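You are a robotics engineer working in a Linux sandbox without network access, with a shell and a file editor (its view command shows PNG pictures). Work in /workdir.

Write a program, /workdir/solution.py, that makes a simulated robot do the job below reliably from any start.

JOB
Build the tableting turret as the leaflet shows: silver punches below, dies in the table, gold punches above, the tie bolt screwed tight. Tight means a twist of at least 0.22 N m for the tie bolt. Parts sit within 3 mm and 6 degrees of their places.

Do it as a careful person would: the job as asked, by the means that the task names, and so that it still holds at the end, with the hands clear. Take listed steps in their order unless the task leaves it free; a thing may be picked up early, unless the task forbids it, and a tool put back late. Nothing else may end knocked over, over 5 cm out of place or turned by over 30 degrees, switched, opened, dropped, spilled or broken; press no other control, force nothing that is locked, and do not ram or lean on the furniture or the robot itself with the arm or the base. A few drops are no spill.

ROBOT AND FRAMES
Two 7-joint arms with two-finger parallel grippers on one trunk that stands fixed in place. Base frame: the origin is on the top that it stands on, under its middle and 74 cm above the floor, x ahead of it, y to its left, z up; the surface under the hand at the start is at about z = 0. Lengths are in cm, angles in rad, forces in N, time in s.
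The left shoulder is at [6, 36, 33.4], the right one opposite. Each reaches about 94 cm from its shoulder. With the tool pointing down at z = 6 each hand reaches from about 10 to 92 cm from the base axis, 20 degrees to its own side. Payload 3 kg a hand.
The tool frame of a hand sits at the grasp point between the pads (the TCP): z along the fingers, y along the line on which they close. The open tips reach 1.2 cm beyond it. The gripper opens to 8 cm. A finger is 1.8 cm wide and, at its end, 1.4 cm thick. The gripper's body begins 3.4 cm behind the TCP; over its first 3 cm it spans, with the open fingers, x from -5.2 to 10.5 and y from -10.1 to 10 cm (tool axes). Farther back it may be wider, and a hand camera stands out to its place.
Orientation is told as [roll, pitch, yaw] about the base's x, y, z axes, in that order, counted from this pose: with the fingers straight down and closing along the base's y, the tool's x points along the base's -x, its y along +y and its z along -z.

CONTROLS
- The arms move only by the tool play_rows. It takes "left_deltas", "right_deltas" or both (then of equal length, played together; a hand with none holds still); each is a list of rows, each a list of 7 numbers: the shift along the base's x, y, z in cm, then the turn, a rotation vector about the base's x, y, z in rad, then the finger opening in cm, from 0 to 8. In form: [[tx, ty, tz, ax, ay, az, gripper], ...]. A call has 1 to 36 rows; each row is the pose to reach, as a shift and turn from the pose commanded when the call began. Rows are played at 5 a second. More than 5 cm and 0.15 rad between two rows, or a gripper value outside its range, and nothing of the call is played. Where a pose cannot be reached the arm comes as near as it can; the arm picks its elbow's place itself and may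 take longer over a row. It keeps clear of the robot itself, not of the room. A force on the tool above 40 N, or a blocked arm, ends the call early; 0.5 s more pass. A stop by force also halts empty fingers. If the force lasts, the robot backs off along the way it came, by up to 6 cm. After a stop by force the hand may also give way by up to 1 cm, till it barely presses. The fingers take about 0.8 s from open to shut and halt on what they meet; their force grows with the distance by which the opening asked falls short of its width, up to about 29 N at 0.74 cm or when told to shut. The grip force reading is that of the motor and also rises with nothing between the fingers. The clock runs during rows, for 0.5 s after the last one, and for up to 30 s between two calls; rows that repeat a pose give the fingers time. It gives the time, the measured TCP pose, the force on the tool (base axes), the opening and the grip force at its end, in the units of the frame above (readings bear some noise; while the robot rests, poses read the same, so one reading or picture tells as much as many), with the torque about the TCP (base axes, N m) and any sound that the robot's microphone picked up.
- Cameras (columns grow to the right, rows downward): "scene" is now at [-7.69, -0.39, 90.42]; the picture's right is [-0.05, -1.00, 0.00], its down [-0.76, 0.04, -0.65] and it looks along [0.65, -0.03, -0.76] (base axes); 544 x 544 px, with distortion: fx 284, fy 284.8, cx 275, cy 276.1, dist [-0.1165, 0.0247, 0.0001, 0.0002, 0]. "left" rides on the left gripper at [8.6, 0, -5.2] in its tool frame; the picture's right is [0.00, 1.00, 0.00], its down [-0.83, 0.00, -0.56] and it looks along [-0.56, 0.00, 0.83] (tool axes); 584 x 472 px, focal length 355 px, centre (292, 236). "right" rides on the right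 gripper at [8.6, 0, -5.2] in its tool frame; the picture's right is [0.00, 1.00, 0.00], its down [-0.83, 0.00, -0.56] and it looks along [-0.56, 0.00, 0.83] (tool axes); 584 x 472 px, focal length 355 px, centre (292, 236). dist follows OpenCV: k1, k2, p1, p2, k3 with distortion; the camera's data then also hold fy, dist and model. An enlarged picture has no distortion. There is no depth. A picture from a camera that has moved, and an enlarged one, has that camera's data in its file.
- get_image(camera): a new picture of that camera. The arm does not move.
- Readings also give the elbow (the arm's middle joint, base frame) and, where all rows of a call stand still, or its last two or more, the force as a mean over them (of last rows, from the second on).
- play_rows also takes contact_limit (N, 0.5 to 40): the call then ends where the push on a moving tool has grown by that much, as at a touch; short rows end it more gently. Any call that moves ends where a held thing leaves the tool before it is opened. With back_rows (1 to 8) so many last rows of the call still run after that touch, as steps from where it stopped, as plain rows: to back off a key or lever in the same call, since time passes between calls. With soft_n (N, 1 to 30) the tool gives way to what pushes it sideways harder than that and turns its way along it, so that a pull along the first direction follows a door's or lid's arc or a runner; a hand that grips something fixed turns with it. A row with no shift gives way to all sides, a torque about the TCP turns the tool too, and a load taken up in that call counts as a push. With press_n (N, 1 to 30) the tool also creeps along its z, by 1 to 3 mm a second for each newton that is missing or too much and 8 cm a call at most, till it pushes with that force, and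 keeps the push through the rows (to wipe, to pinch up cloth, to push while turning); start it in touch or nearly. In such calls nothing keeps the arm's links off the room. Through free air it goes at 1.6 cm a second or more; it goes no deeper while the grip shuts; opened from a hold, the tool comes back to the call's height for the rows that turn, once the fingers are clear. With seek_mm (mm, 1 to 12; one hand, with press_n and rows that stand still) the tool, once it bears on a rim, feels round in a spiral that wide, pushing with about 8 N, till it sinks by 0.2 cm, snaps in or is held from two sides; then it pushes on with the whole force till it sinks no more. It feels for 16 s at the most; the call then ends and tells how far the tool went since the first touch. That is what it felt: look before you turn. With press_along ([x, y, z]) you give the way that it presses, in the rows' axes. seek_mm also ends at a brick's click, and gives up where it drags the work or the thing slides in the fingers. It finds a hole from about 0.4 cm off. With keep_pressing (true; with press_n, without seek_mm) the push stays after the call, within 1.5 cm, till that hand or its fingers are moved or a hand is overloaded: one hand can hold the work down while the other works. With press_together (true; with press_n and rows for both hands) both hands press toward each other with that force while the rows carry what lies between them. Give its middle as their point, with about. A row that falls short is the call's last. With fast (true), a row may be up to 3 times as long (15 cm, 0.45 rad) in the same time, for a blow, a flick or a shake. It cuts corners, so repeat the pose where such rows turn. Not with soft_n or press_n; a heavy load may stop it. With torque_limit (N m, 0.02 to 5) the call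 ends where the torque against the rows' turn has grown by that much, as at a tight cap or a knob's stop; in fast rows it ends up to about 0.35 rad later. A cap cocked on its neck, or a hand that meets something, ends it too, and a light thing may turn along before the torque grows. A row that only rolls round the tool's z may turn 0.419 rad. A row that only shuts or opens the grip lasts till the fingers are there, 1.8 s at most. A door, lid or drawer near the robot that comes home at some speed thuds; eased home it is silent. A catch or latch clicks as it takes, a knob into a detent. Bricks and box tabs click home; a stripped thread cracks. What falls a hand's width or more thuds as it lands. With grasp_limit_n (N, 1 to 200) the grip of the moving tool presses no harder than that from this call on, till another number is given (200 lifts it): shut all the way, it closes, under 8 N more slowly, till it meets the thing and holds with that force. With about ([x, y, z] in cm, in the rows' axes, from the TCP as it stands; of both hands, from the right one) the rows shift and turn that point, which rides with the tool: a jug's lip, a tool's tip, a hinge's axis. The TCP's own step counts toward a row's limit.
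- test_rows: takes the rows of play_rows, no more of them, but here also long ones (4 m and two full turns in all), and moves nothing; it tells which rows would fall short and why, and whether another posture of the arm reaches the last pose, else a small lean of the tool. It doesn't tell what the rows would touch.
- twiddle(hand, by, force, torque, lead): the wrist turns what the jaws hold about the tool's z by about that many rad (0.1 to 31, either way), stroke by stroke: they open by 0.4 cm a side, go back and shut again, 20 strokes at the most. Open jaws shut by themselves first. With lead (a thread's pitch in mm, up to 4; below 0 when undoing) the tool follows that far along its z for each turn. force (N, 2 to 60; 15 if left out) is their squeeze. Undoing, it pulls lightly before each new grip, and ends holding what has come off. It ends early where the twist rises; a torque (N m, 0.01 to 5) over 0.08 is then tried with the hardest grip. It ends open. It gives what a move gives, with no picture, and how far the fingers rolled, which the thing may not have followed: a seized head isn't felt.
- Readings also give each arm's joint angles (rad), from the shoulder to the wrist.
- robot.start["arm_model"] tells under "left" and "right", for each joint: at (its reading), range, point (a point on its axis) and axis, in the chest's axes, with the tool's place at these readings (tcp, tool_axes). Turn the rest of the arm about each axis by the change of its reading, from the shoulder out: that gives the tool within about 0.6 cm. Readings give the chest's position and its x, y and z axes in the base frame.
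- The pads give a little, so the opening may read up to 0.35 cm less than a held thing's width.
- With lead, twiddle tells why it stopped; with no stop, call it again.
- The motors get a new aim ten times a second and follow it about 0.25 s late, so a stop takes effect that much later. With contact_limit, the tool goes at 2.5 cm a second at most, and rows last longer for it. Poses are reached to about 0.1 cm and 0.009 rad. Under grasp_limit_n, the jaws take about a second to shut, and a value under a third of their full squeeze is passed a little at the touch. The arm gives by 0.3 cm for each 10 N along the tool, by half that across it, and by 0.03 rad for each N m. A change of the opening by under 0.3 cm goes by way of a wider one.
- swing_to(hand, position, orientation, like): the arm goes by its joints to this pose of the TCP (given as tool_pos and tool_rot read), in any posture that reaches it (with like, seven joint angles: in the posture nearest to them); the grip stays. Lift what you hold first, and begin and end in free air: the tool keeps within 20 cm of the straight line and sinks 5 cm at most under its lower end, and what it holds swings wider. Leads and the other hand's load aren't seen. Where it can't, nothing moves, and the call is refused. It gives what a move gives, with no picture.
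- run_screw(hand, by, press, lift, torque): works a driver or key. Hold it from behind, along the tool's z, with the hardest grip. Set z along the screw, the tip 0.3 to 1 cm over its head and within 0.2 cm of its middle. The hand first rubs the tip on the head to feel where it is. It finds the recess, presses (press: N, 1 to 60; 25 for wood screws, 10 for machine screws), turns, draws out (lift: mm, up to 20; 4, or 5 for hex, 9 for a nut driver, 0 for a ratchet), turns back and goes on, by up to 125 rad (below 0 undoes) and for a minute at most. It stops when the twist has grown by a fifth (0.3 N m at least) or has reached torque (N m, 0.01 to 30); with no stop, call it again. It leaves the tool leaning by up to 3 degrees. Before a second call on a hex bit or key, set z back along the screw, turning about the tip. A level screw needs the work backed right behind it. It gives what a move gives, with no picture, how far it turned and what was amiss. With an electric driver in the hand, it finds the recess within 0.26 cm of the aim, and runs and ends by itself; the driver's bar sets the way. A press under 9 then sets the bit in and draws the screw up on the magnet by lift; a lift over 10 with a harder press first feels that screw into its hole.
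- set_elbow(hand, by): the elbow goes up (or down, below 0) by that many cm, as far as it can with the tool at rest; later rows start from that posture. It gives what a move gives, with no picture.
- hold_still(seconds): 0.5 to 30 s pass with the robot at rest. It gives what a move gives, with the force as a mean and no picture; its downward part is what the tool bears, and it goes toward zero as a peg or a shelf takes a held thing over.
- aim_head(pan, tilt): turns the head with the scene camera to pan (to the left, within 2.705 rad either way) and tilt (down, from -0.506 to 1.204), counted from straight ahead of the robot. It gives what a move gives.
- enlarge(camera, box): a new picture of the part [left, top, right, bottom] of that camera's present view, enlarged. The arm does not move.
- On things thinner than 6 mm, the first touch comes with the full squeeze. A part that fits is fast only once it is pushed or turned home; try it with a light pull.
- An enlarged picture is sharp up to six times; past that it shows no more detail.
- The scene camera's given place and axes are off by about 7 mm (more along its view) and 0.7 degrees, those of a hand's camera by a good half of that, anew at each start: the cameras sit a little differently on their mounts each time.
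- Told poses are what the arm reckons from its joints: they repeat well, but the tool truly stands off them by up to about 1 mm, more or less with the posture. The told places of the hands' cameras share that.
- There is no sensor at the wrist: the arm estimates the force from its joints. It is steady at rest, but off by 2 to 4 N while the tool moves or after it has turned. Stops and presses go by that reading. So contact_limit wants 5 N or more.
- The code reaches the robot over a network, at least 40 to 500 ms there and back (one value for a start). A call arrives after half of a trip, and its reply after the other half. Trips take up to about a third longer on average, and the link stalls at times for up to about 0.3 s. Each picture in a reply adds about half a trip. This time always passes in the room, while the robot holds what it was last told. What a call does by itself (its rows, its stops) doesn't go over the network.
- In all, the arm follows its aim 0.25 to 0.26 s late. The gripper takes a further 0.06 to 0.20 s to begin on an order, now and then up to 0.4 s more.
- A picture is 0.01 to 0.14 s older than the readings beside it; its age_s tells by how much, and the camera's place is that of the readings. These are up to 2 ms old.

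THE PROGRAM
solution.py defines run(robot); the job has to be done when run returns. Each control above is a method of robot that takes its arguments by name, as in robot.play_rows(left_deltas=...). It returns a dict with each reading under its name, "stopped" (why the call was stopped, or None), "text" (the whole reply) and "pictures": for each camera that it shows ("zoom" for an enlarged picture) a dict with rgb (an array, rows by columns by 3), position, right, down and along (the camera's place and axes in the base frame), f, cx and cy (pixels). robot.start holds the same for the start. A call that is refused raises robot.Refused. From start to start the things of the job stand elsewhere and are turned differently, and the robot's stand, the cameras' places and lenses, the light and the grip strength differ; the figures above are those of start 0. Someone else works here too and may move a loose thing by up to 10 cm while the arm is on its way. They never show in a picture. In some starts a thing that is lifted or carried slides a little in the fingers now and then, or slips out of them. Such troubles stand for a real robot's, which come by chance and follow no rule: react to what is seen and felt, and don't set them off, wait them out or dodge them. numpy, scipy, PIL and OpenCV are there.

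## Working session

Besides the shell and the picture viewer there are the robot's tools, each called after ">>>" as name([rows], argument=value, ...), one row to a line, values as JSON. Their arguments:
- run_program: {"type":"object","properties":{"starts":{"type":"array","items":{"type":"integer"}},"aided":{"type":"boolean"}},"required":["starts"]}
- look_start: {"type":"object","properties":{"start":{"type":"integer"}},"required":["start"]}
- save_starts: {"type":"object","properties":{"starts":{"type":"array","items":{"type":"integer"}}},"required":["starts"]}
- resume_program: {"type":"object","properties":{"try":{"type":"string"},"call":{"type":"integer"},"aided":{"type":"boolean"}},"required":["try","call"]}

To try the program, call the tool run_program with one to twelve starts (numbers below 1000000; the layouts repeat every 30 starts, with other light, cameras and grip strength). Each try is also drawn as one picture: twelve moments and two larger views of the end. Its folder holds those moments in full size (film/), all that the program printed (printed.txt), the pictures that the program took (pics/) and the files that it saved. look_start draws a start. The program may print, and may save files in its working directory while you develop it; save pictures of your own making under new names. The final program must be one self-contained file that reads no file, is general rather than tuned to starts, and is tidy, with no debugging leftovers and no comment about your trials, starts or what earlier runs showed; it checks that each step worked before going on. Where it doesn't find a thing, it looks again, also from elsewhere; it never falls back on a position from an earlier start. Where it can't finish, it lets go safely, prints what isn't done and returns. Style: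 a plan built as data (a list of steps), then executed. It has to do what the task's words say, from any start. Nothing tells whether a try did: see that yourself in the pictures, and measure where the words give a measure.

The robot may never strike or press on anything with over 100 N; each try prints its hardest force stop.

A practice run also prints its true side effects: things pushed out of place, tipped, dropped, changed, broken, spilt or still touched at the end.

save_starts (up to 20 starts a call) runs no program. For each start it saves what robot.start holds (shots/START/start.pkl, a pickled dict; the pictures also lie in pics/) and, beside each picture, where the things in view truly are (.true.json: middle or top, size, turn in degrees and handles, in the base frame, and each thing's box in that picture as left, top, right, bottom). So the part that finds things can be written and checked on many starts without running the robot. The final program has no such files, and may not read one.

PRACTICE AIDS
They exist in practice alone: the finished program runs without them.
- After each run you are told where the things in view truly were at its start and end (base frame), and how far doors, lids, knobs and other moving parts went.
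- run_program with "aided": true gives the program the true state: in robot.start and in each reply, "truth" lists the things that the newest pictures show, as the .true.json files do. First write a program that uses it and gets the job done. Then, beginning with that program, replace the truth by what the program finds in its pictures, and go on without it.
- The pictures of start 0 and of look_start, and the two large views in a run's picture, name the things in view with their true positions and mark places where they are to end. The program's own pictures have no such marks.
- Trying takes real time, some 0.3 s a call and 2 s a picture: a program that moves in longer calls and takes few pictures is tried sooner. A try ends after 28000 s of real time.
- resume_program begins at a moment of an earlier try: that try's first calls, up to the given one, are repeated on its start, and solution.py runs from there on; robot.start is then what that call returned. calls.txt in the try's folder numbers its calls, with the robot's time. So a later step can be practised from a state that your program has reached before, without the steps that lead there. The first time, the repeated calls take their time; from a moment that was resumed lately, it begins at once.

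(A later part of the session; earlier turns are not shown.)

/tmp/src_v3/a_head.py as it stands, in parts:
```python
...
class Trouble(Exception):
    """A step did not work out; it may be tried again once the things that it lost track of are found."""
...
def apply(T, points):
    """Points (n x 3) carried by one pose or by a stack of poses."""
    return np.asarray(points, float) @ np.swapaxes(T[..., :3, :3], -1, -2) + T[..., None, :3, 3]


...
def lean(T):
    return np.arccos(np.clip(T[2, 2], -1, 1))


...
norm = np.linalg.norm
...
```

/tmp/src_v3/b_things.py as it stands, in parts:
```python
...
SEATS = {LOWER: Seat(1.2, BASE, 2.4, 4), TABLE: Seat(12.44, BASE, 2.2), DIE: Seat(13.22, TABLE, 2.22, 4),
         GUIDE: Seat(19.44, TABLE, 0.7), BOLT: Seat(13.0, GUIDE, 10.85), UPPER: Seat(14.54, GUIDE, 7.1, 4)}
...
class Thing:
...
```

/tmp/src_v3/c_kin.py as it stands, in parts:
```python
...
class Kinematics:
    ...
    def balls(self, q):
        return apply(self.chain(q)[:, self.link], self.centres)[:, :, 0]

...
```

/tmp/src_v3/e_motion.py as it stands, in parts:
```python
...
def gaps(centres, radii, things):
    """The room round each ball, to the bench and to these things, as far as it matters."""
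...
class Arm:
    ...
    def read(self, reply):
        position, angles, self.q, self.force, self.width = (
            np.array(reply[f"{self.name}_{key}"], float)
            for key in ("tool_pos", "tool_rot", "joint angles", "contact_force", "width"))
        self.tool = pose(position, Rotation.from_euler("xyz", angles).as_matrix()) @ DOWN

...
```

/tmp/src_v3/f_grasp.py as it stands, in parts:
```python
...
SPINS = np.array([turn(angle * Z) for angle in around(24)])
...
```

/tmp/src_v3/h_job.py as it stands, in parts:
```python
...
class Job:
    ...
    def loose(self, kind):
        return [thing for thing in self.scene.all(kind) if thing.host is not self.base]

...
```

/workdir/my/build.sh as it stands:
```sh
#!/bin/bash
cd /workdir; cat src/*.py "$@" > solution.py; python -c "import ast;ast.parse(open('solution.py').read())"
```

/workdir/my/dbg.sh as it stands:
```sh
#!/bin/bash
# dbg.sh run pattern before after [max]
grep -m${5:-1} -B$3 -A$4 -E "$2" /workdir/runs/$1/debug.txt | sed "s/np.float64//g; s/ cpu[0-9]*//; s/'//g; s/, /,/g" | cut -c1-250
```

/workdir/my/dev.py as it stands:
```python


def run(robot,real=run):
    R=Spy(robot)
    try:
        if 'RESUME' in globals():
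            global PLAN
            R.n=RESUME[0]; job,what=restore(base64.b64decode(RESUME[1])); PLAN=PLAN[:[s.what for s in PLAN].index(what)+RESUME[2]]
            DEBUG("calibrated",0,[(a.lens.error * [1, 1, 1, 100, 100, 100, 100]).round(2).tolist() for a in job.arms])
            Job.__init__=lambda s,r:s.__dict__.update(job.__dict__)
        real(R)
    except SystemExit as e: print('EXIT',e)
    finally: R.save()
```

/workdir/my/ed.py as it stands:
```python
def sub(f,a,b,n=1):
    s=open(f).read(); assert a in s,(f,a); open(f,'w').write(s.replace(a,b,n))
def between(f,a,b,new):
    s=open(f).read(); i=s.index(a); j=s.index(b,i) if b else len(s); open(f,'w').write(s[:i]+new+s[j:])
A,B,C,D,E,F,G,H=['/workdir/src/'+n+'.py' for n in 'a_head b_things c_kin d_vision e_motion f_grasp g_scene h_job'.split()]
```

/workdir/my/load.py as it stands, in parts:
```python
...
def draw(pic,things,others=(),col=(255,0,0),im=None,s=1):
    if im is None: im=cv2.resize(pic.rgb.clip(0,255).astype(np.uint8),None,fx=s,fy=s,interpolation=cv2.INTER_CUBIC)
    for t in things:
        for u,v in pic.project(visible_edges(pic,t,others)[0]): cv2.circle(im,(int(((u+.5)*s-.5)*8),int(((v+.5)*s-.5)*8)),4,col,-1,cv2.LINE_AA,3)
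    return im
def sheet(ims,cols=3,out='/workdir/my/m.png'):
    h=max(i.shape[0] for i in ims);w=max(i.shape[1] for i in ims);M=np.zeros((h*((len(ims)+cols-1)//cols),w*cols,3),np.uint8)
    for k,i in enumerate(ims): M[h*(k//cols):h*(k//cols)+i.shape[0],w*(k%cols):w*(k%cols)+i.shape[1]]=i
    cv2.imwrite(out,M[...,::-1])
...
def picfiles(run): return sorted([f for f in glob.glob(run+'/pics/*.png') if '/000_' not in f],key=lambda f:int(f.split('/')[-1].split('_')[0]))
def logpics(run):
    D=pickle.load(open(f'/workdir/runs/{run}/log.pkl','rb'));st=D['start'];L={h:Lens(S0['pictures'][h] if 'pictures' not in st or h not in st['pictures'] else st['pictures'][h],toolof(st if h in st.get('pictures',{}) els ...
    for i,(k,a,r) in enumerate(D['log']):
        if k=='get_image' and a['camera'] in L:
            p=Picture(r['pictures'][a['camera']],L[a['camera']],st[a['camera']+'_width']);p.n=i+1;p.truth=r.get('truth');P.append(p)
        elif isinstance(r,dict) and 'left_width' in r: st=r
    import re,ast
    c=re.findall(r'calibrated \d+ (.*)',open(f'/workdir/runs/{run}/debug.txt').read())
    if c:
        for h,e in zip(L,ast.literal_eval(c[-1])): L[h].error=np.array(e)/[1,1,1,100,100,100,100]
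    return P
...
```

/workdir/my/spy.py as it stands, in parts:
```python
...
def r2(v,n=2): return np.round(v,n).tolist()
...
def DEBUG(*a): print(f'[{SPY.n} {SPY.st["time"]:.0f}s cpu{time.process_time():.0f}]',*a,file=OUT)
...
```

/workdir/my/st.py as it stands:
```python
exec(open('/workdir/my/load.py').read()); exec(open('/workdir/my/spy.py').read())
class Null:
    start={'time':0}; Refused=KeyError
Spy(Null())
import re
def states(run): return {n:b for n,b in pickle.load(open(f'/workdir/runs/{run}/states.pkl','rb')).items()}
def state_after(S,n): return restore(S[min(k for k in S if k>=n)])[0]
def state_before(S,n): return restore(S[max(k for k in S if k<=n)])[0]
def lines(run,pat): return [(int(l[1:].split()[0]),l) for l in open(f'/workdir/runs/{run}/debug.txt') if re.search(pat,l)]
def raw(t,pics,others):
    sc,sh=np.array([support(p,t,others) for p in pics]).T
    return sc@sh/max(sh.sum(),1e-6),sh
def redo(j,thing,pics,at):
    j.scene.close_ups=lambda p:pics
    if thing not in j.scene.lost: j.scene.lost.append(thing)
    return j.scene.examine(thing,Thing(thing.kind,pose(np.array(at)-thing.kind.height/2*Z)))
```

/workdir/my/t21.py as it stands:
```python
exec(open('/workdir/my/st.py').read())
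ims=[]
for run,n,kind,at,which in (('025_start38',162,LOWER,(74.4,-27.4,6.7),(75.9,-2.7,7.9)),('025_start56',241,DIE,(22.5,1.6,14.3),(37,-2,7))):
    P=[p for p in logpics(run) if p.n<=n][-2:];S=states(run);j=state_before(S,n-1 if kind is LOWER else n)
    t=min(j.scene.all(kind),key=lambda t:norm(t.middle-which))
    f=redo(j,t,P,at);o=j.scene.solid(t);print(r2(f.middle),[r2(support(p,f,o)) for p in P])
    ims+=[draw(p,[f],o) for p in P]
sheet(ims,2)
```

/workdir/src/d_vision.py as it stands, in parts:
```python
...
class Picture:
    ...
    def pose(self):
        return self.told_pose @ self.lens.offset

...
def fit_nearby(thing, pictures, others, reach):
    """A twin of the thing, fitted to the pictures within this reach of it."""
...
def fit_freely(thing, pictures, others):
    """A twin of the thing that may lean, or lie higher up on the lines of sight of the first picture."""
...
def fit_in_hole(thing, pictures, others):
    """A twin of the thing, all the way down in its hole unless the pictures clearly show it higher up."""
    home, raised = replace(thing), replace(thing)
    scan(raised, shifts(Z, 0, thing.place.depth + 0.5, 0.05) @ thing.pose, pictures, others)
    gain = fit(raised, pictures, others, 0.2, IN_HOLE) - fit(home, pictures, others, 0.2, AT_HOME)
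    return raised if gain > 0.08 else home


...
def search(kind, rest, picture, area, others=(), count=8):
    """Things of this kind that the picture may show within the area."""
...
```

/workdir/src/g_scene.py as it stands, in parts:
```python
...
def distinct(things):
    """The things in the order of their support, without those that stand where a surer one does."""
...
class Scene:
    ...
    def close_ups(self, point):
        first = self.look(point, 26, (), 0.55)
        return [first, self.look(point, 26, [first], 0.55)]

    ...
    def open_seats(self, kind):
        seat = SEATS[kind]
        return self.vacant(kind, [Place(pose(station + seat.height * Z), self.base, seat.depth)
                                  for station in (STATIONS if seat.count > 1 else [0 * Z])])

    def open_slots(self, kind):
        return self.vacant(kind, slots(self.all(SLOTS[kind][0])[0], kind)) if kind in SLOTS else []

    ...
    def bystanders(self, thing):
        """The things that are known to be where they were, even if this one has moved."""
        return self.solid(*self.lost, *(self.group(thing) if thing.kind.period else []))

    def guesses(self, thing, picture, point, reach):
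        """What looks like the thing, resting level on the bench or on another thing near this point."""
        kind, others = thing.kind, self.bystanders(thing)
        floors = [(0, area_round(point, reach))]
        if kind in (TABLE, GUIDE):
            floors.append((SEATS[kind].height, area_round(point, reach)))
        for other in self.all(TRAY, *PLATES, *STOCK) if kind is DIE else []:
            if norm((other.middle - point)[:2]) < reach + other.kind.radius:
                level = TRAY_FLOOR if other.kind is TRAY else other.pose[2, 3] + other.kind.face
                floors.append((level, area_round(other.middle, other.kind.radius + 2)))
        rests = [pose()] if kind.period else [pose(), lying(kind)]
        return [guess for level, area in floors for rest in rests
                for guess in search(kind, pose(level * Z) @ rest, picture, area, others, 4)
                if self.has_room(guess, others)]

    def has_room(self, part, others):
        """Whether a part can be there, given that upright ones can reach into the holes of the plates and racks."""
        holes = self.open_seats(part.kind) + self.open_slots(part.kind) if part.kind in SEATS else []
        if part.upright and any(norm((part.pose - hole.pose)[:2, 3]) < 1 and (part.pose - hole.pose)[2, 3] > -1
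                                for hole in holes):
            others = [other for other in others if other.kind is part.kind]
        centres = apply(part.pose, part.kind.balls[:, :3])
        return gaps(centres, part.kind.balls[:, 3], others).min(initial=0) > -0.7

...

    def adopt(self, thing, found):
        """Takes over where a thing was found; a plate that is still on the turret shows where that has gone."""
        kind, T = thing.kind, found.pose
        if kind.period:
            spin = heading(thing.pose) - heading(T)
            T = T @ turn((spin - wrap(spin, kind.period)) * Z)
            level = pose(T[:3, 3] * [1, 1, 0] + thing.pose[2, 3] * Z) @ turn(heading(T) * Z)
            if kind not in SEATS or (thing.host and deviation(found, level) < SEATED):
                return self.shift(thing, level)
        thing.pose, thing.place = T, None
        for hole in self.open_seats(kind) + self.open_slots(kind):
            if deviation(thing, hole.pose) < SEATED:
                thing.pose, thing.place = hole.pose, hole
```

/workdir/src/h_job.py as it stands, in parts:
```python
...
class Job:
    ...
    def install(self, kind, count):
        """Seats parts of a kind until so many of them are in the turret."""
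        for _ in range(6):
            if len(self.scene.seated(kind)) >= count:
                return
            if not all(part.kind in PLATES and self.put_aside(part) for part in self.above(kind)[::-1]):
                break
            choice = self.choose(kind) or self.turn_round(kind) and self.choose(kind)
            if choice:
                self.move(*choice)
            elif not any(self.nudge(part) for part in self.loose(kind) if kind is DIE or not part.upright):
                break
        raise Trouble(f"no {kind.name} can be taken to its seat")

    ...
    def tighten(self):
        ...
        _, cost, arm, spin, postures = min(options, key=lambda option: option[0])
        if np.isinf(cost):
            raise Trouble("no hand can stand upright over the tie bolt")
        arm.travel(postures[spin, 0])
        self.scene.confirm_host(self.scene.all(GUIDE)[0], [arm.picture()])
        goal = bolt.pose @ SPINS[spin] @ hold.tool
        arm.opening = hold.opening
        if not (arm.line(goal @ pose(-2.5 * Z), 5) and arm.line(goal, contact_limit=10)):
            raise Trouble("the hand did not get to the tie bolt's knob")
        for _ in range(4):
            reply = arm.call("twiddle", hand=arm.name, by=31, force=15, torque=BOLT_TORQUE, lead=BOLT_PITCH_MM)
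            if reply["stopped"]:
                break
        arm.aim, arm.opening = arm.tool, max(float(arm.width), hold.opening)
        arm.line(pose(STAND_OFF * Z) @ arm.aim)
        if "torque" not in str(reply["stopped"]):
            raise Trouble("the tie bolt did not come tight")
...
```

View /workdir/my/m.png

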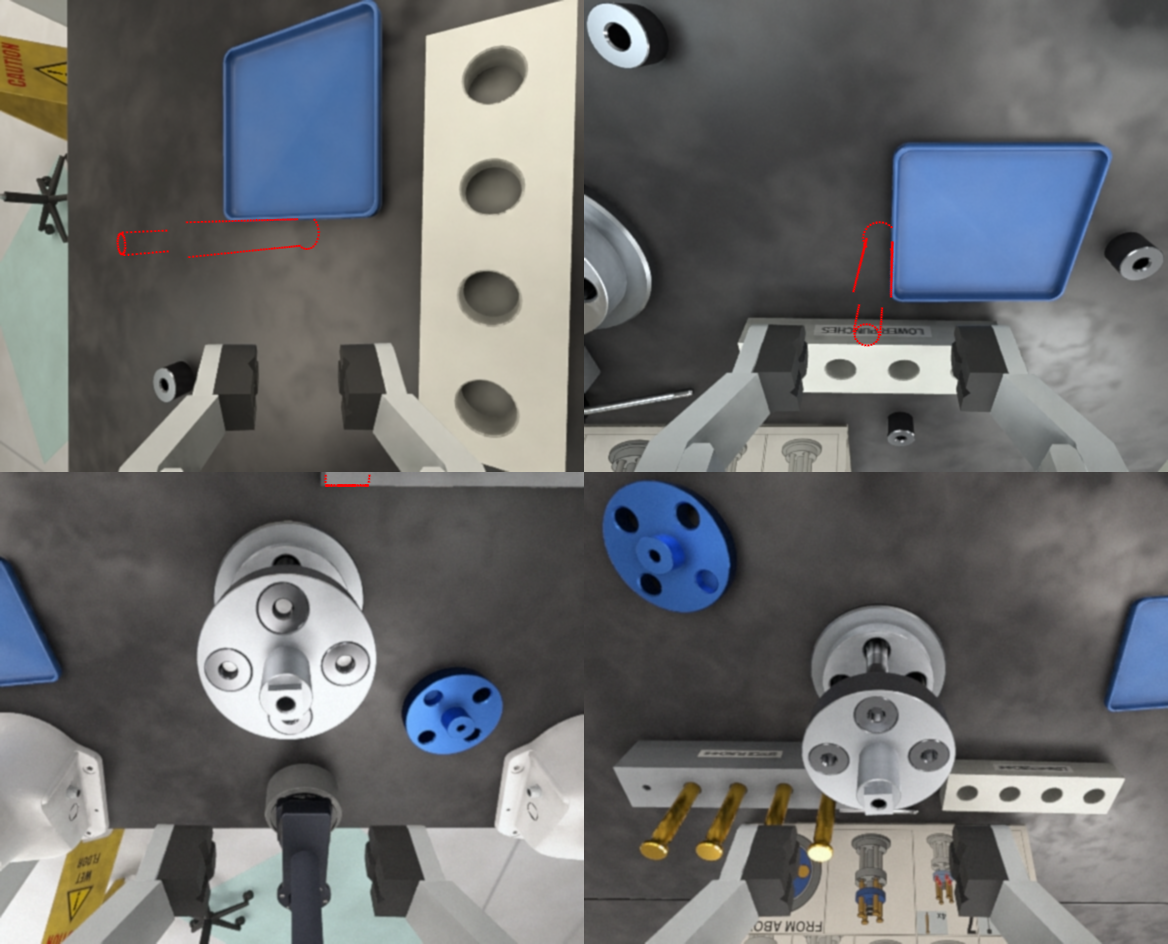

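```bash
cd /workdir && export OMP_NUM_THREADS=1 OPENBLAS_NUM_THREADS=1 && python - <<'E'
exec(open('my/ed.py').read())
between(G,"    def has_room(","    def adopt(",'''    def holes(self, kind):
        return self.open_seats(kind) + self.open_slots(kind) if kind in SEATS else []

    def can_rest(self, part, others):
        """Whether a part has room where it is, and something under it; upright parts can reach into holes."""
        centres, radii = apply(part.pose, part.kind.balls[:, :3]), part.kind.balls[:, 3]
        if part.upright and any(norm((part.pose - hole.pose)[:2, 3]) < 1 and (part.pose - hole.pose)[2, 3] > -1
                                for hole in self.holes(part.kind)):
            return gaps(centres, radii, [other for other in others if other.kind is part.kind]).min() > -0.7
        room = gaps(centres, radii, others)
        footing = ((centres[room < 0.6] - part.middle) @ SPINS[:, :3, 0].T).max(0, initial=-np.inf).min()
        return room.min(initial=0) > -0.7 and (footing > -2 or part.kind.period > 0)

    def examine(self, thing, lead):
        """The best account of the thing that two close views of a lead give; a plain one counts for more."""
        kind, pictures, others = thing.kind, self.close_ups(lead.middle), self.bystanders(thing)
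        guesses = [guess for picture in pictures for guess in self.guesses(thing, picture, lead.middle, 7 + kind.size)]
        fits = distinct([fit_nearby(guess, pictures, others, 0.45) for guess in distinct(guesses)[:4] + [lead]])
        for hole in self.holes(kind):
            if norm((hole.pose[:3, 3] - lead.middle)[:2]) < 8:
                part = Thing(kind, hole.pose, hole)
                fits += [part, fit_in_hole(part, pictures, others)]
        options = [(twin.support + (0.12 if twin.host else 0.05), twin) for twin in fits]
        for twin in fits if kind in SEATS else []:
            for views in (pictures, pictures[::-1]):
                free = fit_freely(twin, views, others)
                options.append((free.support, free))
        DEBUG("   examined", r2(lead.middle, 1), [(r2(t.middle, 1), round(np.degrees(lean(t.pose))), r2(s), int(self.can_rest(t, others))) for s, t in sorted(options, key=lambda o: -o[0])[:4]])
        options = [(merit, twin) for merit, twin in options
                   if twin.support and norm((twin.middle - lead.middle)[:2]) < 8 and self.can_rest(twin, others)]
        return max(options, key=lambda option: option[0], default=(0, replace(lead, support=0)))[1]

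''')
sub(G,"if self.has_room(guess, others)]","if self.can_rest(guess, others)]")
sub(G,"        for hole in self.open_seats(kind) + self.open_slots(kind):\n            if deviation","        for hole in self.holes(kind):\n            if deviation")
sub(H,'''raise Trouble(f"no {kind.name} can be taken to its seat")''','''raise Trouble(f"no {kind.name} can be taken to its seat", *(part for part in self.loose(kind) if not part.host))''')
sub(H,'''raise Trouble("the hand did not get to the tie bolt's knob")''','''raise Trouble("the hand did not get to the tie bolt's knob", bolt)''')
E
python my/t21.py; cat my/slides.py | head -30
```

```text
[0 0s cpu5]    examined [74.4, -27.4, 6.7] [([66.3, -31.2, 2.9], 87, 0.54, 1), ([66.6, -30.6, 1.1], 92, 0.48, 1), ([66.4, -32.2, 0.9], 91, 0.43, 1), ([75.2, -27.2, 6.5], 14, 0.29, 1)]
[75.21, -27.15, 6.48] [[0.2, 0.95], [0.39, 0.95]]
[0 0s cpu9]    examined [22.5, 1.6, 14.3] [([22.5, 1.6, 14.3], 0, 1.05, 1), ([37.5, -2.4, 6.9], 90, 1.0, 1), ([22.5, 1.7, 14.6], 10, 0.97, 1), ([22.4, 1.8, 14.3], 0, 0.96, 1)]
[22.47, 1.61, 14.3] [[0.99, 0.23], [0.91, 0.75]]
# lists changes of the held part's true pose in the tool frame, call by call
exec(open('/workdir/my/load.py').read())
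for run in sys.argv[1:]:
    D=pickle.load(open(f'{run}/log.pkl','rb'));last={};G=[];nh=0
    for i,(k,a,r) in enumerate(D['log']):
        if k=='get_image' or isinstance(r,str) or not r.get('truth'): continue
        for h in('left','right'):
            if r[h+'_grip_force']<10 or k=='twiddle': last.pop(h,None); continue
            T=toolof(r,h)
            if r[h+'_width']<.3:
                if h in last: print(' ',i+1,k,'LOST',last.pop(h)[0],'t',r['time'])
                continue
            c=[t for t in r['truth'] if t['name'] in KN and (h not in last or t['name']==last[h][0])]
            if not c: continue
            t=min(c,key=lambda t:norm(apply(inv(T),[t['centre']])[0]-last[h][1]) if h in last else norm((t['centre']-T[:3,3])*[1,1,.3]))
            p=apply(inv(T),[t['centre']])[0];G.append(r[h+'_grip_force']);nh+=h not in last
            if h in last and norm(p-last[h][1])>.22 and 'seek_mm' not in a and 'contact_limit' not in a: print(' ',i+1,k,t['name'],'t',r['time'],'moved in tool',(p-last[h][1]).round(2),'at',p.round(1),'tilt',last[h][2],t['tilt'],'up',T[2,:3].round(2),'w',r[h+'_width'])
            last[h]=(t['name'],p,t['tilt'])
    print(run,'grip',np.median(G) if G else 0,'holds',nh)
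```

```bash
cd /workdir && my/build.sh my/spy.py my/dev.py
```

```text
(no output)
```

>>> run_program(starts=[86,68,47,59], aided=true)

```text
start 86: the program ran to its end; ended at 1098 s after 432 calls; force stops 0; side effects: none; picture: runs/026_start86/film.png
truly, at the start (base frame, cm): turret base middle [26.2, 1.8, 6.6], turned -87.0 degrees; die table middle [22.9, 18.5, 3.9], turned -79.0 degrees; punch guide middle [13.7, -17.1, 2.2], turned -41.0 degrees; lower punch middle [42.6, 30.0, 7.5], turned -91.0 degrees; ring die middle [36.2, 47.3, 1.1], turned -66.0 degrees; upper punch middle [39.5, -3.8, 7.5], turned -90.0 degrees; lower punch middle [42.5, 24.5, 7.5], turned -91.0 degrees; ring die middle [22.0, 29.9, 1.5], turned -66.0 degrees; upper punch middle [39.5, -9.3, 7.5], turned -90.0 degrees; lower punch middle [42.4, 19.0, 7.5], turned -91.0 degrees; ring die middle [11.5, 11.2, 1.1], turned -32.0 degrees; upper punch middle [39.5, -14.8, 7.5], turned -90.0 degrees; lower punch middle [42.2, 13.5, 7.5], turned -91.0 degrees; ring die middle [2.6, 16.9, 1.1], turned -6.0 degrees; upper punch middle [39.4, -20.3, 7.5], turned -90.0 degrees; tie bolt middle [47.4, 0.9, 1.2], turned -8.0 degrees
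truly, at the end (base frame, cm): turret base middle [26.2, 1.8, 6.6], turned -87.0 degrees; die table middle [26.1, 1.9, 16.2], turned -89.0 degrees; punch guide middle [26.2, 1.9, 21.6], turned -89.0 degrees; lower punch middle [22.4, 1.7, 7.9], turned -85.0 degrees; upper punch middle [30.0, 1.9, 21.2], turned -31.0 degrees; upper punch middle [26.1, 5.7, 21.2], turned -101.0 degrees; upper punch middle [26.2, -1.9, 21.2], turned -77.0 degrees; ring die middle [22.4, 1.7, 14.3], turned -155.0 degrees; upper punch middle [22.4, 1.8, 21.2], turned -13.0 degrees; tie bolt middle [26.2, 1.8, 19.3], turned -71.0 degrees
fit the tie bolt: no tie bolt can be taken to its seat
screw the tie bolt tight: the punch guide is not where it should be
The turret is built.

start 68: the program ran to its end; ended at 820 s after 348 calls; force stops 0; side effects: none; picture: runs/026_start68/film.png
truly, at the start (base frame, cm): turret base middle [75.6, -0.3, 6.6], turned 82.0 degrees; die table middle [75.0, -19.5, 3.9], turned 102.0 degrees; punch guide middle [86.0, 21.8, 2.2], turned -64.0 degrees; lower punch middle [61.6, -35.2, 7.5], turned 89.0 degrees; ring die middle [49.4, -29.9, 1.1], turned 154.0 degrees; upper punch middle [61.0, 3.0, 7.5], turned 90.0 degrees; lower punch middle [61.7, -29.7, 7.5], turned 89.0 degrees; ring die middle [53.5, -13.1, 1.1], turned -114.0 degrees; upper punch middle [61.0, 8.5, 7.5], turned 90.0 degrees; lower punch middle [61.8, -24.2, 7.5], turned 89.0 degrees; ring die middle [72.5, -46.7, 1.1], turned 81.0 degrees; upper punch middle [61.0, 14.0, 7.5], turned 90.0 degrees; lower punch middle [62.0, -18.7, 7.5], turned 89.0 degrees; ring die middle [87.1, -14.1, 1.1], turned -150.0 degrees; upper punch middle [61.0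, 19.5, 7.5], turned 90.0 degrees; tie bolt middle [54.3, -1.6, 1.2], turned -174.0 degrees
truly, at the end (base frame, cm): turret base middle [72.2, -2.2, 6.6], turned 81.0 degrees; die table middle [72.2, -2.2, 16.3], turned 173.0 degrees; punch guide middle [72.2, -2.2, 21.6], turned -96.0 degrees; lower punch middle [68.5, -1.6, 7.9], turned 156.0 degrees; ring die middle [71.7, -5.9, 14.3], turned 42.0 degrees; upper punch middle [68.5, -1.7, 21.2], turned 75.0 degrees; lower punch middle [71.7, -5.9, 7.9], turned 113.0 degrees; upper punch middle [76.0, -2.6, 21.2], turned 160.0 degrees; lower punch middle [72.8, 1.6, 7.9], turned -173.0 degrees; upper punch middle [71.8, -5.9, 21.2], turned 70.0 degrees; lower punch middle [76.0, -2.7, 7.9], turned 112.0 degrees; upper punch middle [72.7, 1.6, 21.2], turned 70.0 degrees; tie bolt middle [72.2, -2.2, 19.3], turned -43.0 degrees
screw the tie bolt tight: the punch guide is not where it should be
The turret is built.

start 47: the program ran to its end; ended at 984 s after 366 calls; force stops 0; side effects: none; picture: runs/026_start47/film.png
truly, at the start (base frame, cm): turret base middle [16.2, -8.9, 6.6], turned 77.0 degrees; die table middle [19.0, 9.5, 3.9], turned 169.0 degrees; punch guide middle [26.6, -26.9, 2.2], turned -24.0 degrees; lower punch middle [38.2, 19.1, 7.5], turned -93.0 degrees; ring die middle [53.3, 28.3, 1.1], turned 109.0 degrees; upper punch middle [40.7, -12.5, 7.5], turned -93.0 degrees; lower punch middle [37.9, 13.7, 7.5], turned -93.0 degrees; ring die middle [45.1, 4.9, 1.1], turned 85.0 degrees; upper punch middle [40.4, -18.0, 7.5], turned -93.0 degrees; lower punch middle [37.7, 8.2, 7.5], turned -93.0 degrees; ring die middle [37.8, 34.0, 1.1], turned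 161.0 degrees; upper punch middle [40.1, -23.5, 7.5], turned -93.0 degrees; lower punch middle [37.4, 2.7, 7.5], turned -93.0 degrees; ring die middle [31.3, 39.8, 1.1], turned -51.0 degrees; upper punch middle [39.7, -29.0, 7.5], turned -93.0 degrees; tie bolt middle [30.2, -8.2, 1.2], turned -70.0 degrees
truly, at the end (base frame, cm): turret base middle [16.1, -6.0, 6.6], turned 77.0 degrees; die table middle [16.1, -6.0, 16.3], turned -102.0 degrees; punch guide middle [16.2, -6.1, 21.6], turned -102.0 degrees; lower punch middle [12.4, -5.2, 7.9], turned -73.0 degrees; upper punch middle [19.8, -6.9, 21.2], turned -165.0 degrees; lower punch middle [17.0, -2.4, 7.9], turned -134.0 degrees; upper punch middle [17.0, -2.4, 21.2], turned -77.0 degrees; ring die middle [17.0, -2.4, 14.3], turned 93.0 degrees; upper punch middle [15.3, -9.8, 21.2], turned -162.0 degrees; ring die middle [12.4, -5.2, 14.3], turned 84.0 degrees; upper punch middle [12.4, -5.3, 21.2], turned 143.0 degrees; tie bolt middle [16.1, -6.0, 19.3], turned 172.0 degrees
fit ring die 3 of 4: the ring die did not go in
The turret is built.

start 59: the program ran to its end; ended at 780 s after 342 calls; force stops 0; side effects: none; picture: runs/026_start59/film.png
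truly, at the start (base frame, cm): turret base middle [80.8, -1.3, 6.6], turned -103.0 degrees; die table middle [72.3, -18.7, 3.9], turned -173.0 degrees; punch guide middle [82.9, 18.1, 2.2], turned -142.0 degrees; lower punch middle [60.0, -33.1, 7.5], turned 109.0 degrees; ring die middle [87.7, -18.1, 1.1], turned 134.0 degrees; upper punch middle [65.2, -2.5, 7.5], turned 92.0 degrees; lower punch middle [58.2, -27.9, 7.5], turned 109.0 degrees; ring die middle [58.2, -42.9, 1.1], turned 17.0 degrees; upper punch middle [65.0, 3.0, 7.5], turned 92.0 degrees; lower punch middle [56.4, -22.7, 7.5], turned 109.0 degrees; ring die middle [76.6, -48.8, 1.1], turned 99.0 degrees; upper punch middle [64.9, 8.5, 7.5], turned 92.0 degrees; lower punch middle [54.6, -17.5, 7.5], turned 109.0 degrees; ring die middle [70.0, -48.6, 1.1], turned -55.0 degrees; upper punch middle [64.7, 14.0, 7.5], turned 92.0 degrees; tie bolt middle [58.6, -7.4, 1.2], turned -106.0 degrees
truly, at the end (base frame, cm): turret base middle [76.0, -8.9, 6.6], turned -102.0 degrees; die table middle [76.0, -8.9, 16.3], turned 78.0 degrees; punch guide middle [75.9, -8.9, 21.6], turned -102.0 degrees; lower punch middle [79.7, -9.7, 7.9], turned 140.0 degrees; upper punch middle [72.2, -8.2, 21.2], turned 75.0 degrees; lower punch middle [76.7, -5.2, 7.9], turned 108.0 degrees; ring die middle [75.2, -12.6, 14.3], turned 50.0 degrees; upper punch middle [79.7, -9.7, 21.2], turned 168.0 degrees; lower punch middle [75.2, -12.6, 7.9], turned 108.0 degrees; ring die middle [79.7, -9.7, 14.3], turned 117.0 degrees; upper punch middle [75.2, -12.6, 21.2], turned 61.0 degrees; lower punch middle [72.2, -8.1, 7.9], turned 77.0 degrees; upper punch middle [76.7, -5.2, 21.2], turned 62.0 degrees; tie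 bolt middle [76.0, -8.9, 19.3], turned 93.0 degrees
The turret is built.
```

```bash
cd /workdir; my/dbg.sh 026_start86 "STEP fit the tie" 0 42; echo; my/dbg.sh 026_start68 "TROUBLE" 3 6; echo;  my/dbg.sh 026_start47 "TROUBLE" 16 32
```

```text
[222 502s] STEP fit the tie bolt 
[222 502s]    drag nudge [50.28,6.77,0.0] [-0.97,-0.26,0.0] 4.0 1.57
[236 532s]    examined [47.3,1.0,1.2] [([47.3,0.9,1.2],83,0.79,1),([47.3,0.9,1.0],82,0.71,1),([47.3,0.9,1.0],82,0.71,1),([38.5,0.9,6.8],15,0.34,1)]
[238 540s]    found tie bolt [47.33,0.9,1.2] lean 83.3 False (off,[-0.07,-0.0,-0.0],tilt,83)
[238 540s]    drag nudge [50.42,6.69,0.0] [-0.97,-0.26,0.0] 4.0 1.56
[252 579s]    examined [47.3,0.9,1.2] [([47.3,1.0,1.0],83,0.76,1),([47.3,0.9,0.9],82,0.7,1),([47.3,0.9,0.9],82,0.7,1),([40.0,1.7,6.8],0,0.33,1)]
[263 603s]    examined [51.3,19.8,1.2] [([56.4,25.5,4.6],52,0.56,1),([51.5,17.3,0.5],91,0.44,0),([51.5,17.3,0.5],91,0.44,0),([51.3,19.6,1.2],83,0.4,1)]
[263 603s]    found tie bolt [47.31,0.97,1.0] lean 83.3 False (off,[-0.09,0.07,-0.2],tilt,83)
[263 603s]    drag nudge [50.29,6.78,0.0] [-0.97,-0.26,0.0] 4.0 1.57
[277 664s]    examined [47.3,1.0,1.0] [([47.3,1.0,1.0],83,0.8,1),([47.3,0.9,0.9],81,0.75,1),([47.3,0.9,0.9],81,0.75,1),([38.5,0.8,7.0],14,0.35,1)]
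[277 664s]    found tie bolt [47.27,0.96,1.0] lean 83.3 False (off,[-0.13,0.06,-0.2],tilt,83)
[277 664s]    drag nudge [50.23,6.77,0.0] [-0.97,-0.26,0.0] 4.0 0.99
[289 692s]    examined [47.3,1.0,1.0] [([45.7,0.8,1.2],83,0.79,1),([45.8,0.8,1.0],83,0.73,1),([45.8,0.8,1.0],83,0.73,1)]
[291 698s]    found tie bolt [45.73,0.78,1.2] lean 83.3 False (off,[-0.17,0.08,-0.0],tilt,83)
[291 698s] take tie bolt [45.7,0.8,1.2] left cost 8.09 w 0.8 tilt 105
[296 712s]    seen 0.69 moved [0.16,-0.11,-0.0] (off,[-0.01,-0.03,-0.0],tilt,83)
[299 717s]    shut 0.61 err [0.05,-0.02,0.13] F [-1.0,-0.4,5.1]
[300 719s]    put [23.0,-24.8,0.4] cost 2.62
[306 733s]    held (off,[0.42,-0.2,1.07],tilt,100) grip 0.47 0.46 0.19 w 0.65
[308 738s]    lowered; left 0.18 err [-0.04,-0.05] F [1.3,0.1,0.1]
[311 741s]    seen 0.75 moved [-0.17,0.34,-0.0] (off,[-0.17,0.14,-0.0],tilt,83)
[311 741s] take tie bolt [22.8,-17.7,1.2] right cost 3.93 w 0.8 tilt 75
[317 756s]    seen 0.81 moved [0.25,0.03,-0.0] (off,[0.08,0.18,-0.0],tilt,83)
[320 762s]    shut 0.68 err [0.01,0.02,0.16] F [-0.1,2.4,-0.8]
[321 763s]    put [26.1,2.0,13.0] cost 0.64
[325 771s]    held (off,[-0.04,-0.0,0.23],tilt,0) grip 0.17 0.5 0.0 w 0.68
[325 771s]    host 0.0 0.0 moved [0.0,0.0,0.0] (off,[0.04,0.05,0.04],tilt,0,yaw,(-0.5))
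[328 781s]    lowered; left 0.0 err [-0.03,0.04] F [1.7,1.1,1.0]
[331 784s]    host 1.0 0.79 moved [-0.03,-0.01,0.0] (off,[-0.09,0.05,0.04],tilt,0,yaw,(-14.4))
[331 784s]    rest tie bolt 0.85 moved [0.02,-0.02,0.04] (off,[-0.09,0.15,0.05],tilt,0)
[331 784s] TROUBLE no tie bolt can be taken to its seat 
[331 784s] STEP fit the tie bolt 
[331 784s] STEP screw the tie bolt tight 
[334 789s]    host 0.65 0.5 moved [0.06,0.0,-0.0] (off,[-0.03,0.05,0.04],tilt,0,yaw,(-17.9))
[334 789s] TROUBLE the punch guide is not where it should be 
[339 797s]    examined [26.1,1.9,21.6] [([26.2,2.0,21.6],0,0.78,1),([26.2,2.0,21.6],1,0.74,1),([26.2,2.0,21.6],1,0.74,1),([26.2,1.9,21.6],0,0.51,1)]
[350 822s]    found punch guide [26.17,1.96,21.64] lean 0.0 True (off,[-0.03,0.06,0.04],tilt,0,yaw,(-1.0))
[350 822s] STEP screw the tie bolt tight 
[352 824s]    host 0.63 0.99 moved [0.01,-0.01,0.0] (off,[-0.02,0.04,0.04],tilt,0,yaw,(1.3))
[355 896s]     # twiddle [fingers rolled: 18.326,strokes: 7]
[356 948s]     # twiddle [fingers rolled: 8.587,strokes: 5,stopped: the twist at the wrist rose to the torque asked for]
[358 950s]    rest tie bolt 0.96 moved [-0.0,-0.01,0.01] (off,[-0.02,0.14,0.03],tilt,0)
[358 950s] STEP fit upper punch 1 of 4 

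[260 544s]    rest tie bolt 0.87 moved [0.03,0.01,0.04] (off,[-0.04,0.06,0.05],tilt,0)
[260 544s] STEP screw the tie bolt tight 
[263 550s]    host 0.64 0.48 moved [0.04,0.12,0.0] (off,[0.0,0.18,0.04],tilt,0,yaw,(-10.6))
[263 550s] TROUBLE the punch guide is not where it should be 
[267 557s]    examined [72.2,-2.1,21.6] [([72.2,-2.0,21.6],0,0.78,1),([72.2,-2.0,21.7],0,0.73,1),([72.2,-2.0,21.7],0,0.73,1),([72.2,-2.0,21.7],0,0.54,1)]
[269 563s]    found punch guide [72.24,-1.99,21.64] lean 0.0 True (off,[0.04,0.21,0.04],tilt,0,yaw,(0.7))
[269 563s] STEP screw the tie bolt tight 
[271 566s]    host 0.63 0.99 moved [-0.01,-0.05,0.0] (off,[0.03,0.16,0.04],tilt,0,yaw,(1.2))
[274 636s]     # twiddle [fingers rolled: 18.326,strokes: 7]
[275 685s]     # twiddle [fingers rolled: 7.697,strokes: 5,stopped: the twist at the wrist rose to the torque asked for]

[164 395s]    host 0.9 0.92 moved [-0.02,0.04,-0.0] (off,[0.08,-0.07,-0.01],tilt,0,yaw,(0.2))
[167 402s]    lowered; left -0.0 err [0.01,0.05] F [0.0,0.7,-0.9]
[170 405s]    host 0.96 0.98 moved [-0.0,-0.0,-0.0] (off,[0.08,-0.07,-0.01],tilt,0,yaw,(0.1))
[170 405s]    rest ring die 0.91 moved [0.0,-0.01,0.0] (off,[0.07,-0.06,0.03],tilt,0)
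[170 405s] STEP fit ring die 3 of 4 
[170 405s] take ring die [37.8,33.9,1.1] left cost 2.5 w 3.0 tilt 15
[174 416s]    seen 0.93 moved [-0.14,0.07,-0.0] (off,[-0.1,-0.01,0.01],tilt,0)
[177 422s]    shut 2.92 err [-0.03,-0.01,-0.03] F [0.1,-0.8,-1.0]
[178 423s]    put [17.1,-2.4,13.2] cost 1.38
[180 427s]    held (off,[-0.19,-0.17,0.05],tilt,0) grip 0.12 0.94 0.02 w 2.92
[180 427s]    host 0.89 0.97 moved [-0.12,-0.05,-0.0] (off,[-0.04,-0.12,-0.01],tilt,0,yaw,(-0.1))
[182 433s]    lowered; left 0.98 err [0.09,0.02] F [1.0,0.4,-0.2]
[183 440s]     # play_rows [the left tool went since the first touch: [0.26,0.26,-0.18],stopped in row 3 (left hand): it sank and bears again,or is held from two sides; the commanded pose is now the measured one]
[184 442s]    lowered; left 0.84 err [0.0,-0.01] F [-1.3,-1.7,2.2]
[185 453s]     # play_rows [the left tool went since the first touch: [-0.46,0.9,-0.3]]
[187 455s]    lowered; left 0.57 err [0.07,0.06] F [1.9,-1.5,4.3]
[187 455s] TROUBLE the ring die did not go in 
[188 458s]    put [49.0,32.0,0.0] cost 0.63
[190 461s]    held (off,[-0.24,0.04,-0.05],tilt,5) grip 0.45 0.99 0.13 w 2.89
[192 466s]    lowered; left -0.03 err [0.17,0.04] F [-0.9,0.4,5.2]
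[195 470s]    seen 0.9 moved [0.22,-0.03,-0.0] (off,[-0.18,-0.03,0.01],tilt,0)
[195 470s] STEP fit ring die 3 of 4 
[195 470s] take ring die [49.2,32.0,1.1] left cost 1.59 w 3.0 tilt 0
[197 480s]    seen 0.96 moved [0.01,-0.03,-0.0] (off,[-0.17,-0.06,0.01],tilt,0)
[200 487s]    shut 2.92 err [0.01,-0.0,0.03] F [-1.5,0.6,0.8]
[201 488s]    put [17.0,-2.4,13.2] cost 1.28
[204 493s]    held (off,[-0.02,0.21,0.02],tilt,0) grip 0.14 0.98 0.03 w 2.92
[204 493s]    host 0.52 0.97 moved [0.06,0.08,-0.0] (off,[0.02,-0.04,-0.01],tilt,0,yaw,(0.7))
[206 498s]    lowered; left 0.9 err [0.02,0.07] F [-1.1,-0.1,-0.6]
[207 502s]     # play_rows [the left tool went since the first touch: [0.03,0.09,-1.05],stopped in row 3 (left hand): it sank and bears again,or is held from two sides; the commanded pose is now the measured one]
[207 502s]    lowered; left -0.17 err [0.0,0.0] F [0.1,-1.9,0.3]
[210 505s]    host 0.94 0.96 moved [-0.01,-0.01,-0.0] (off,[0.01,-0.05,-0.01],tilt,0,yaw,(-0.3))
[210 505s]    rest ring die 0.9 moved [-0.02,0.02,-0.01] (off,[-0.08,-0.03,0.03],tilt,0)
[210 505s] STEP fit ring die 4 of 4 
[210 505s] take ring die [31.3,39.7,1.1] left cost 4.25 w 3.0 tilt 15
[214 516s]    seen 0.9 moved [-0.17,0.07,-0.0] (off,[-0.16,-0.0,0.01],tilt,0)
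[217 523s]    shut 2.92 err [0.07,-0.03,-0.01] F [0.3,0.4,-0.9]
[218 525s]    put [12.4,-5.2,13.2] cost 1.61
[223 535s]    held (off,[0.19,-0.18,-0.04],tilt,0) grip 0.25 0.83 0.04 w 2.92
[223 535s]    host 0.89 0.96 moved [0.01,-0.12,-0.0] (off,[0.02,-0.17,-0.01],tilt,0,yaw,(-0.4))
[225 541s]    lowered; left 0.95 err [-0.11,-0.02] F [-0.6,-2.3,2.2]
[226 546s]     # play_rows [the left tool went since the first touch: [0.28,-0.05,-1.12],stopped in row 3 (left hand): it sank and bears again,or is held from two sides; the commanded pose is now the measured one]
[226 546s]    lowered; left -0.22 err [0.0,0.0] F [1.3,0.6,2.8]
[229 549s]    host 1.0 0.98 moved [0.03,0.02,-0.0] (off,[0.05,-0.15,-0.01],tilt,0,yaw,(-0.1))
[229 549s]    rest ring die 0.9 moved [0.0,-0.01,0.0] (off,[0.03,-0.15,0.03],tilt,0)
[229 549s] STEP check the dies 
[236 566s]    host 1.0 0.97 moved [-0.06,0.0,-0.0] (off,[-0.01,-0.15,-0.01],tilt,0,yaw,(-0.2))
[236 566s]    rest die table 0.97 moved [-0.01,0.0,-0.03] (off,[-0.01,-0.15,-0.01],tilt,0,yaw,(-0.2))
[236 566s]    rest ring die 0.89 moved [-0.0,0.02,0.02] (off,[-0.11,-0.16,0.03],tilt,0)
```

```bash
cd /workdir && export OMP_NUM_THREADS=1 OPENBLAS_NUM_THREADS=1 && cat > my/seeks.py <<'E'
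import sys,re,glob,collections
C=collections.defaultdict(list)
for r in sys.argv[1:]:
    k=None;cur=None
    for l in open(r+'/debug.txt'):
        m=re.search(r'\] take (\w+ \w+)',l)
        if m: k=m[1]
        if '   put ' in l: cur=[r[5:]];C[k].append(cur)
        m=re.search(r'lowered; left (\S+)',l)
        if m and cur: cur.append(float(m[1]))
for k,v in C.items(): print(k,len(v),[x for x in v if len(x)>2])
E
python my/seeks.py runs/023* runs/024* runs/025* runs/026*
cat > my/calls.py <<'E'
import sys,pickle
D=pickle.load(open(f'/workdir/runs/{sys.argv[1]}/log.pkl','rb'))
for i in range(int(sys.argv[2]),int(sys.argv[3])+1):
    k,a,r=D['log'][i-1];h=a.get('hand') or a.get('camera') or ('left' if 'left_deltas' in a else 'right')
    if k=='get_image' or isinstance(r,str): print(i,k,h,r if isinstance(r,str) else ''); continue
    print(i,k,h,r[h+'_tool_pos'],r[h+'_tool_rot'],'F',r[h+'_contact_force'],'w',r[h+'_width'],(r['stopped'] or '')[:70])
E
python my/calls.py 026_start86 223 233;python my/calls.py 026_start86 279 286
cat > my/show.py <<'E'
exec(open('/workdir/my/st.py').read())
ns=list(map(int,sys.argv[2:]));P=[p for p in logpics(sys.argv[1],ns)]
sheet([cv2.putText(draw(p,[]),str(p.n),(3,16),0,.6,(255,255,0),2) for p in P],2 if len(P) in(2,4) else 3)
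E
sed -i 's/^def logpics(run):/def logpics(run,only=None):/; s/if k==.get_image. and a\[.camera.\] in L:/if k=="get_image" and only and i+1 not in only: continue\n        if k=="get_image" and a["camera"] in L:/' my/load.py
python my/show.py 026_start86 236 325 331 334
```

```text
turret base 13 []
lower punch 57 [['025_start1', 2.36, -0.01], ['025_start38', 2.11, -0.08]]
die table 23 [['023_start27', 1.53, 1.39, 1.33], ['023_start27', 2.09, 1.05, 0.95], ['023_start27', 1.88, 1.05, 0.9], ['023_start27', 0.52, -0.03], ['025_start38', 0.54, -0.05], ['026_start47', 0.55, 0.01], ['026_start68', 0.52, -0.02]]
ring die 56 [['023_start27', 0.85, -0.19], ['023_start3', 0.89, -0.38], ['023_start3', 0.91, -0.29], ['025_start1', 0.96, -0.22], ['025_start1', 0.71, -0.27], ['025_start1', 0.63, -0.55], ['025_start10', 0.89, -0.52], ['025_start10', 0.9, -0.23], ['025_start56', 0.95, -0.17], ['026_start47', 0.98, 0.84, 0.57], ['026_start47', 0.9, -0.17], ['026_start47', 0.95, -0.22], ['026_start59', 0.56, -0.22], ['026_start59', 0.96, -0.22], ['026_start68', 0.81, -0.26], ['026_start68', 0.76, -0.16], ['026_start86', 0.91, -0.39]]
punch guide 9 [['023_start27', 0.53, -0.03]]
tie bolt 27 [['023_start27', 1.07, 0.95, 0.83], ['023_start27', 1.06, 0.85, 0.58], ['023_start27', 1.09, 0.87, 0.65], ['023_start27', 1.07, 0.93, 0.73], ['023_start27', 1.07, 0.93, 0.76], ['023_start27', 1.04, 0.75, 0.6], ['025_start1', 10.71, -0.05]]
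upper punch 29 [['023_start28', 0.72, -0.01], ['023_start3', 0.6, -0.16], ['025_start10', 0.7, -0.01], ['026_start68', 0.73, -0.04], ['026_start86', 0.79, -0.02], ['026_start86', 0.71, -0.04]]
223 play_rows left [27.96, 2.0, 29.97] [0.002, -0.262, -3.116] F [-3.2, 0.6, -1.7] w 0.0 
224 swing_to left [48.34, 12.09, 13.72] [-0.679, 0.164, 2.515] F [-2.8, 1.8, 2.6] w 0.0 
225 swing_to left [50.17, 10.11, 7.22] [-0.63, 0.25, 2.07] F [-1.2, -0.6, 2.1] w 0.0 
226 swing_to left [50.25, 6.79, 7.58] [-0.627, 0.534, 1.654] F [-1.1, 0.9, 0.5] w 0.0 
227 play_rows left [50.28, 6.74, 3.56] [-0.626, 0.534, 1.656] F [0.8, -1.1, 0.8] w 0.0 
228 play_rows left [48.38, 6.27, 3.59] [-0.628, 0.532, 1.657] F [-1.2, 1.4, -0.4] w 0.0 
229 play_rows left [46.43, 5.75, 3.56] [-0.627, 0.532, 1.658] F [1.0, -0.6, -1.0] w 0.0 
230 play_rows left [46.74, 5.92, 7.52] [-0.627, 0.532, 1.658] F [-0.3, -0.1, -0.5] w 0.0 
231 swing_to left [48.48, 10.18, 6.68] [-0.398, 0.389, 2.451] F [-2.2, -0.6, 0.6] w 0.0 
232 swing_to left [50.52, 4.14, 17.14] [-0.008, 0.044, -2.351] F [-0.2, 1.3, -0.5] w 0.0 
233 get_image left 
279 swing_to left [48.56, 2.88, 13.98] [0.251, 0.017, 0.22] F [0.2, -3.8, -0.9] w 0.0 
280 swing_to left [50.29, 6.81, 5.47] [0.0, -0.301, 0.265] F [0.8, -2.5, -0.9] w 0.0 
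281 play_rows left [50.27, 6.7, 2.27] [-0.004, -0.304, 0.265] F [-1.2, -0.2, 2.3] w 0.0 stopped in row 10 (left hand): the force on the tool changed by as muc
282 play_rows left [48.3, 6.32, 1.45] [0.004, -0.297, 0.258] F [-1.8, -0.6, -0.3] w 0.0 
283 play_rows left [46.98, 6.04, 1.48] [0.004, -0.297, 0.257] F [-0.1, 1.4, 0.9] w 0.0 stopped in row 5 (left hand): the force on the tool changed by as much
284 play_rows left [46.72, 5.81, 5.39] [0.006, -0.297, 0.258] F [1.1, -1.0, -0.9] w 0.0 
285 swing_to left [47.61, 5.77, 8.3] [0.003, -0.297, 0.256] F [1.4, 0.6, -1.4] w 0.0 
286 swing_to left [44.11, 4.22, 16.94] [-0.01, 0.045, -0.78] F [0.7, 0.8, 0.5] w 0.0 
```

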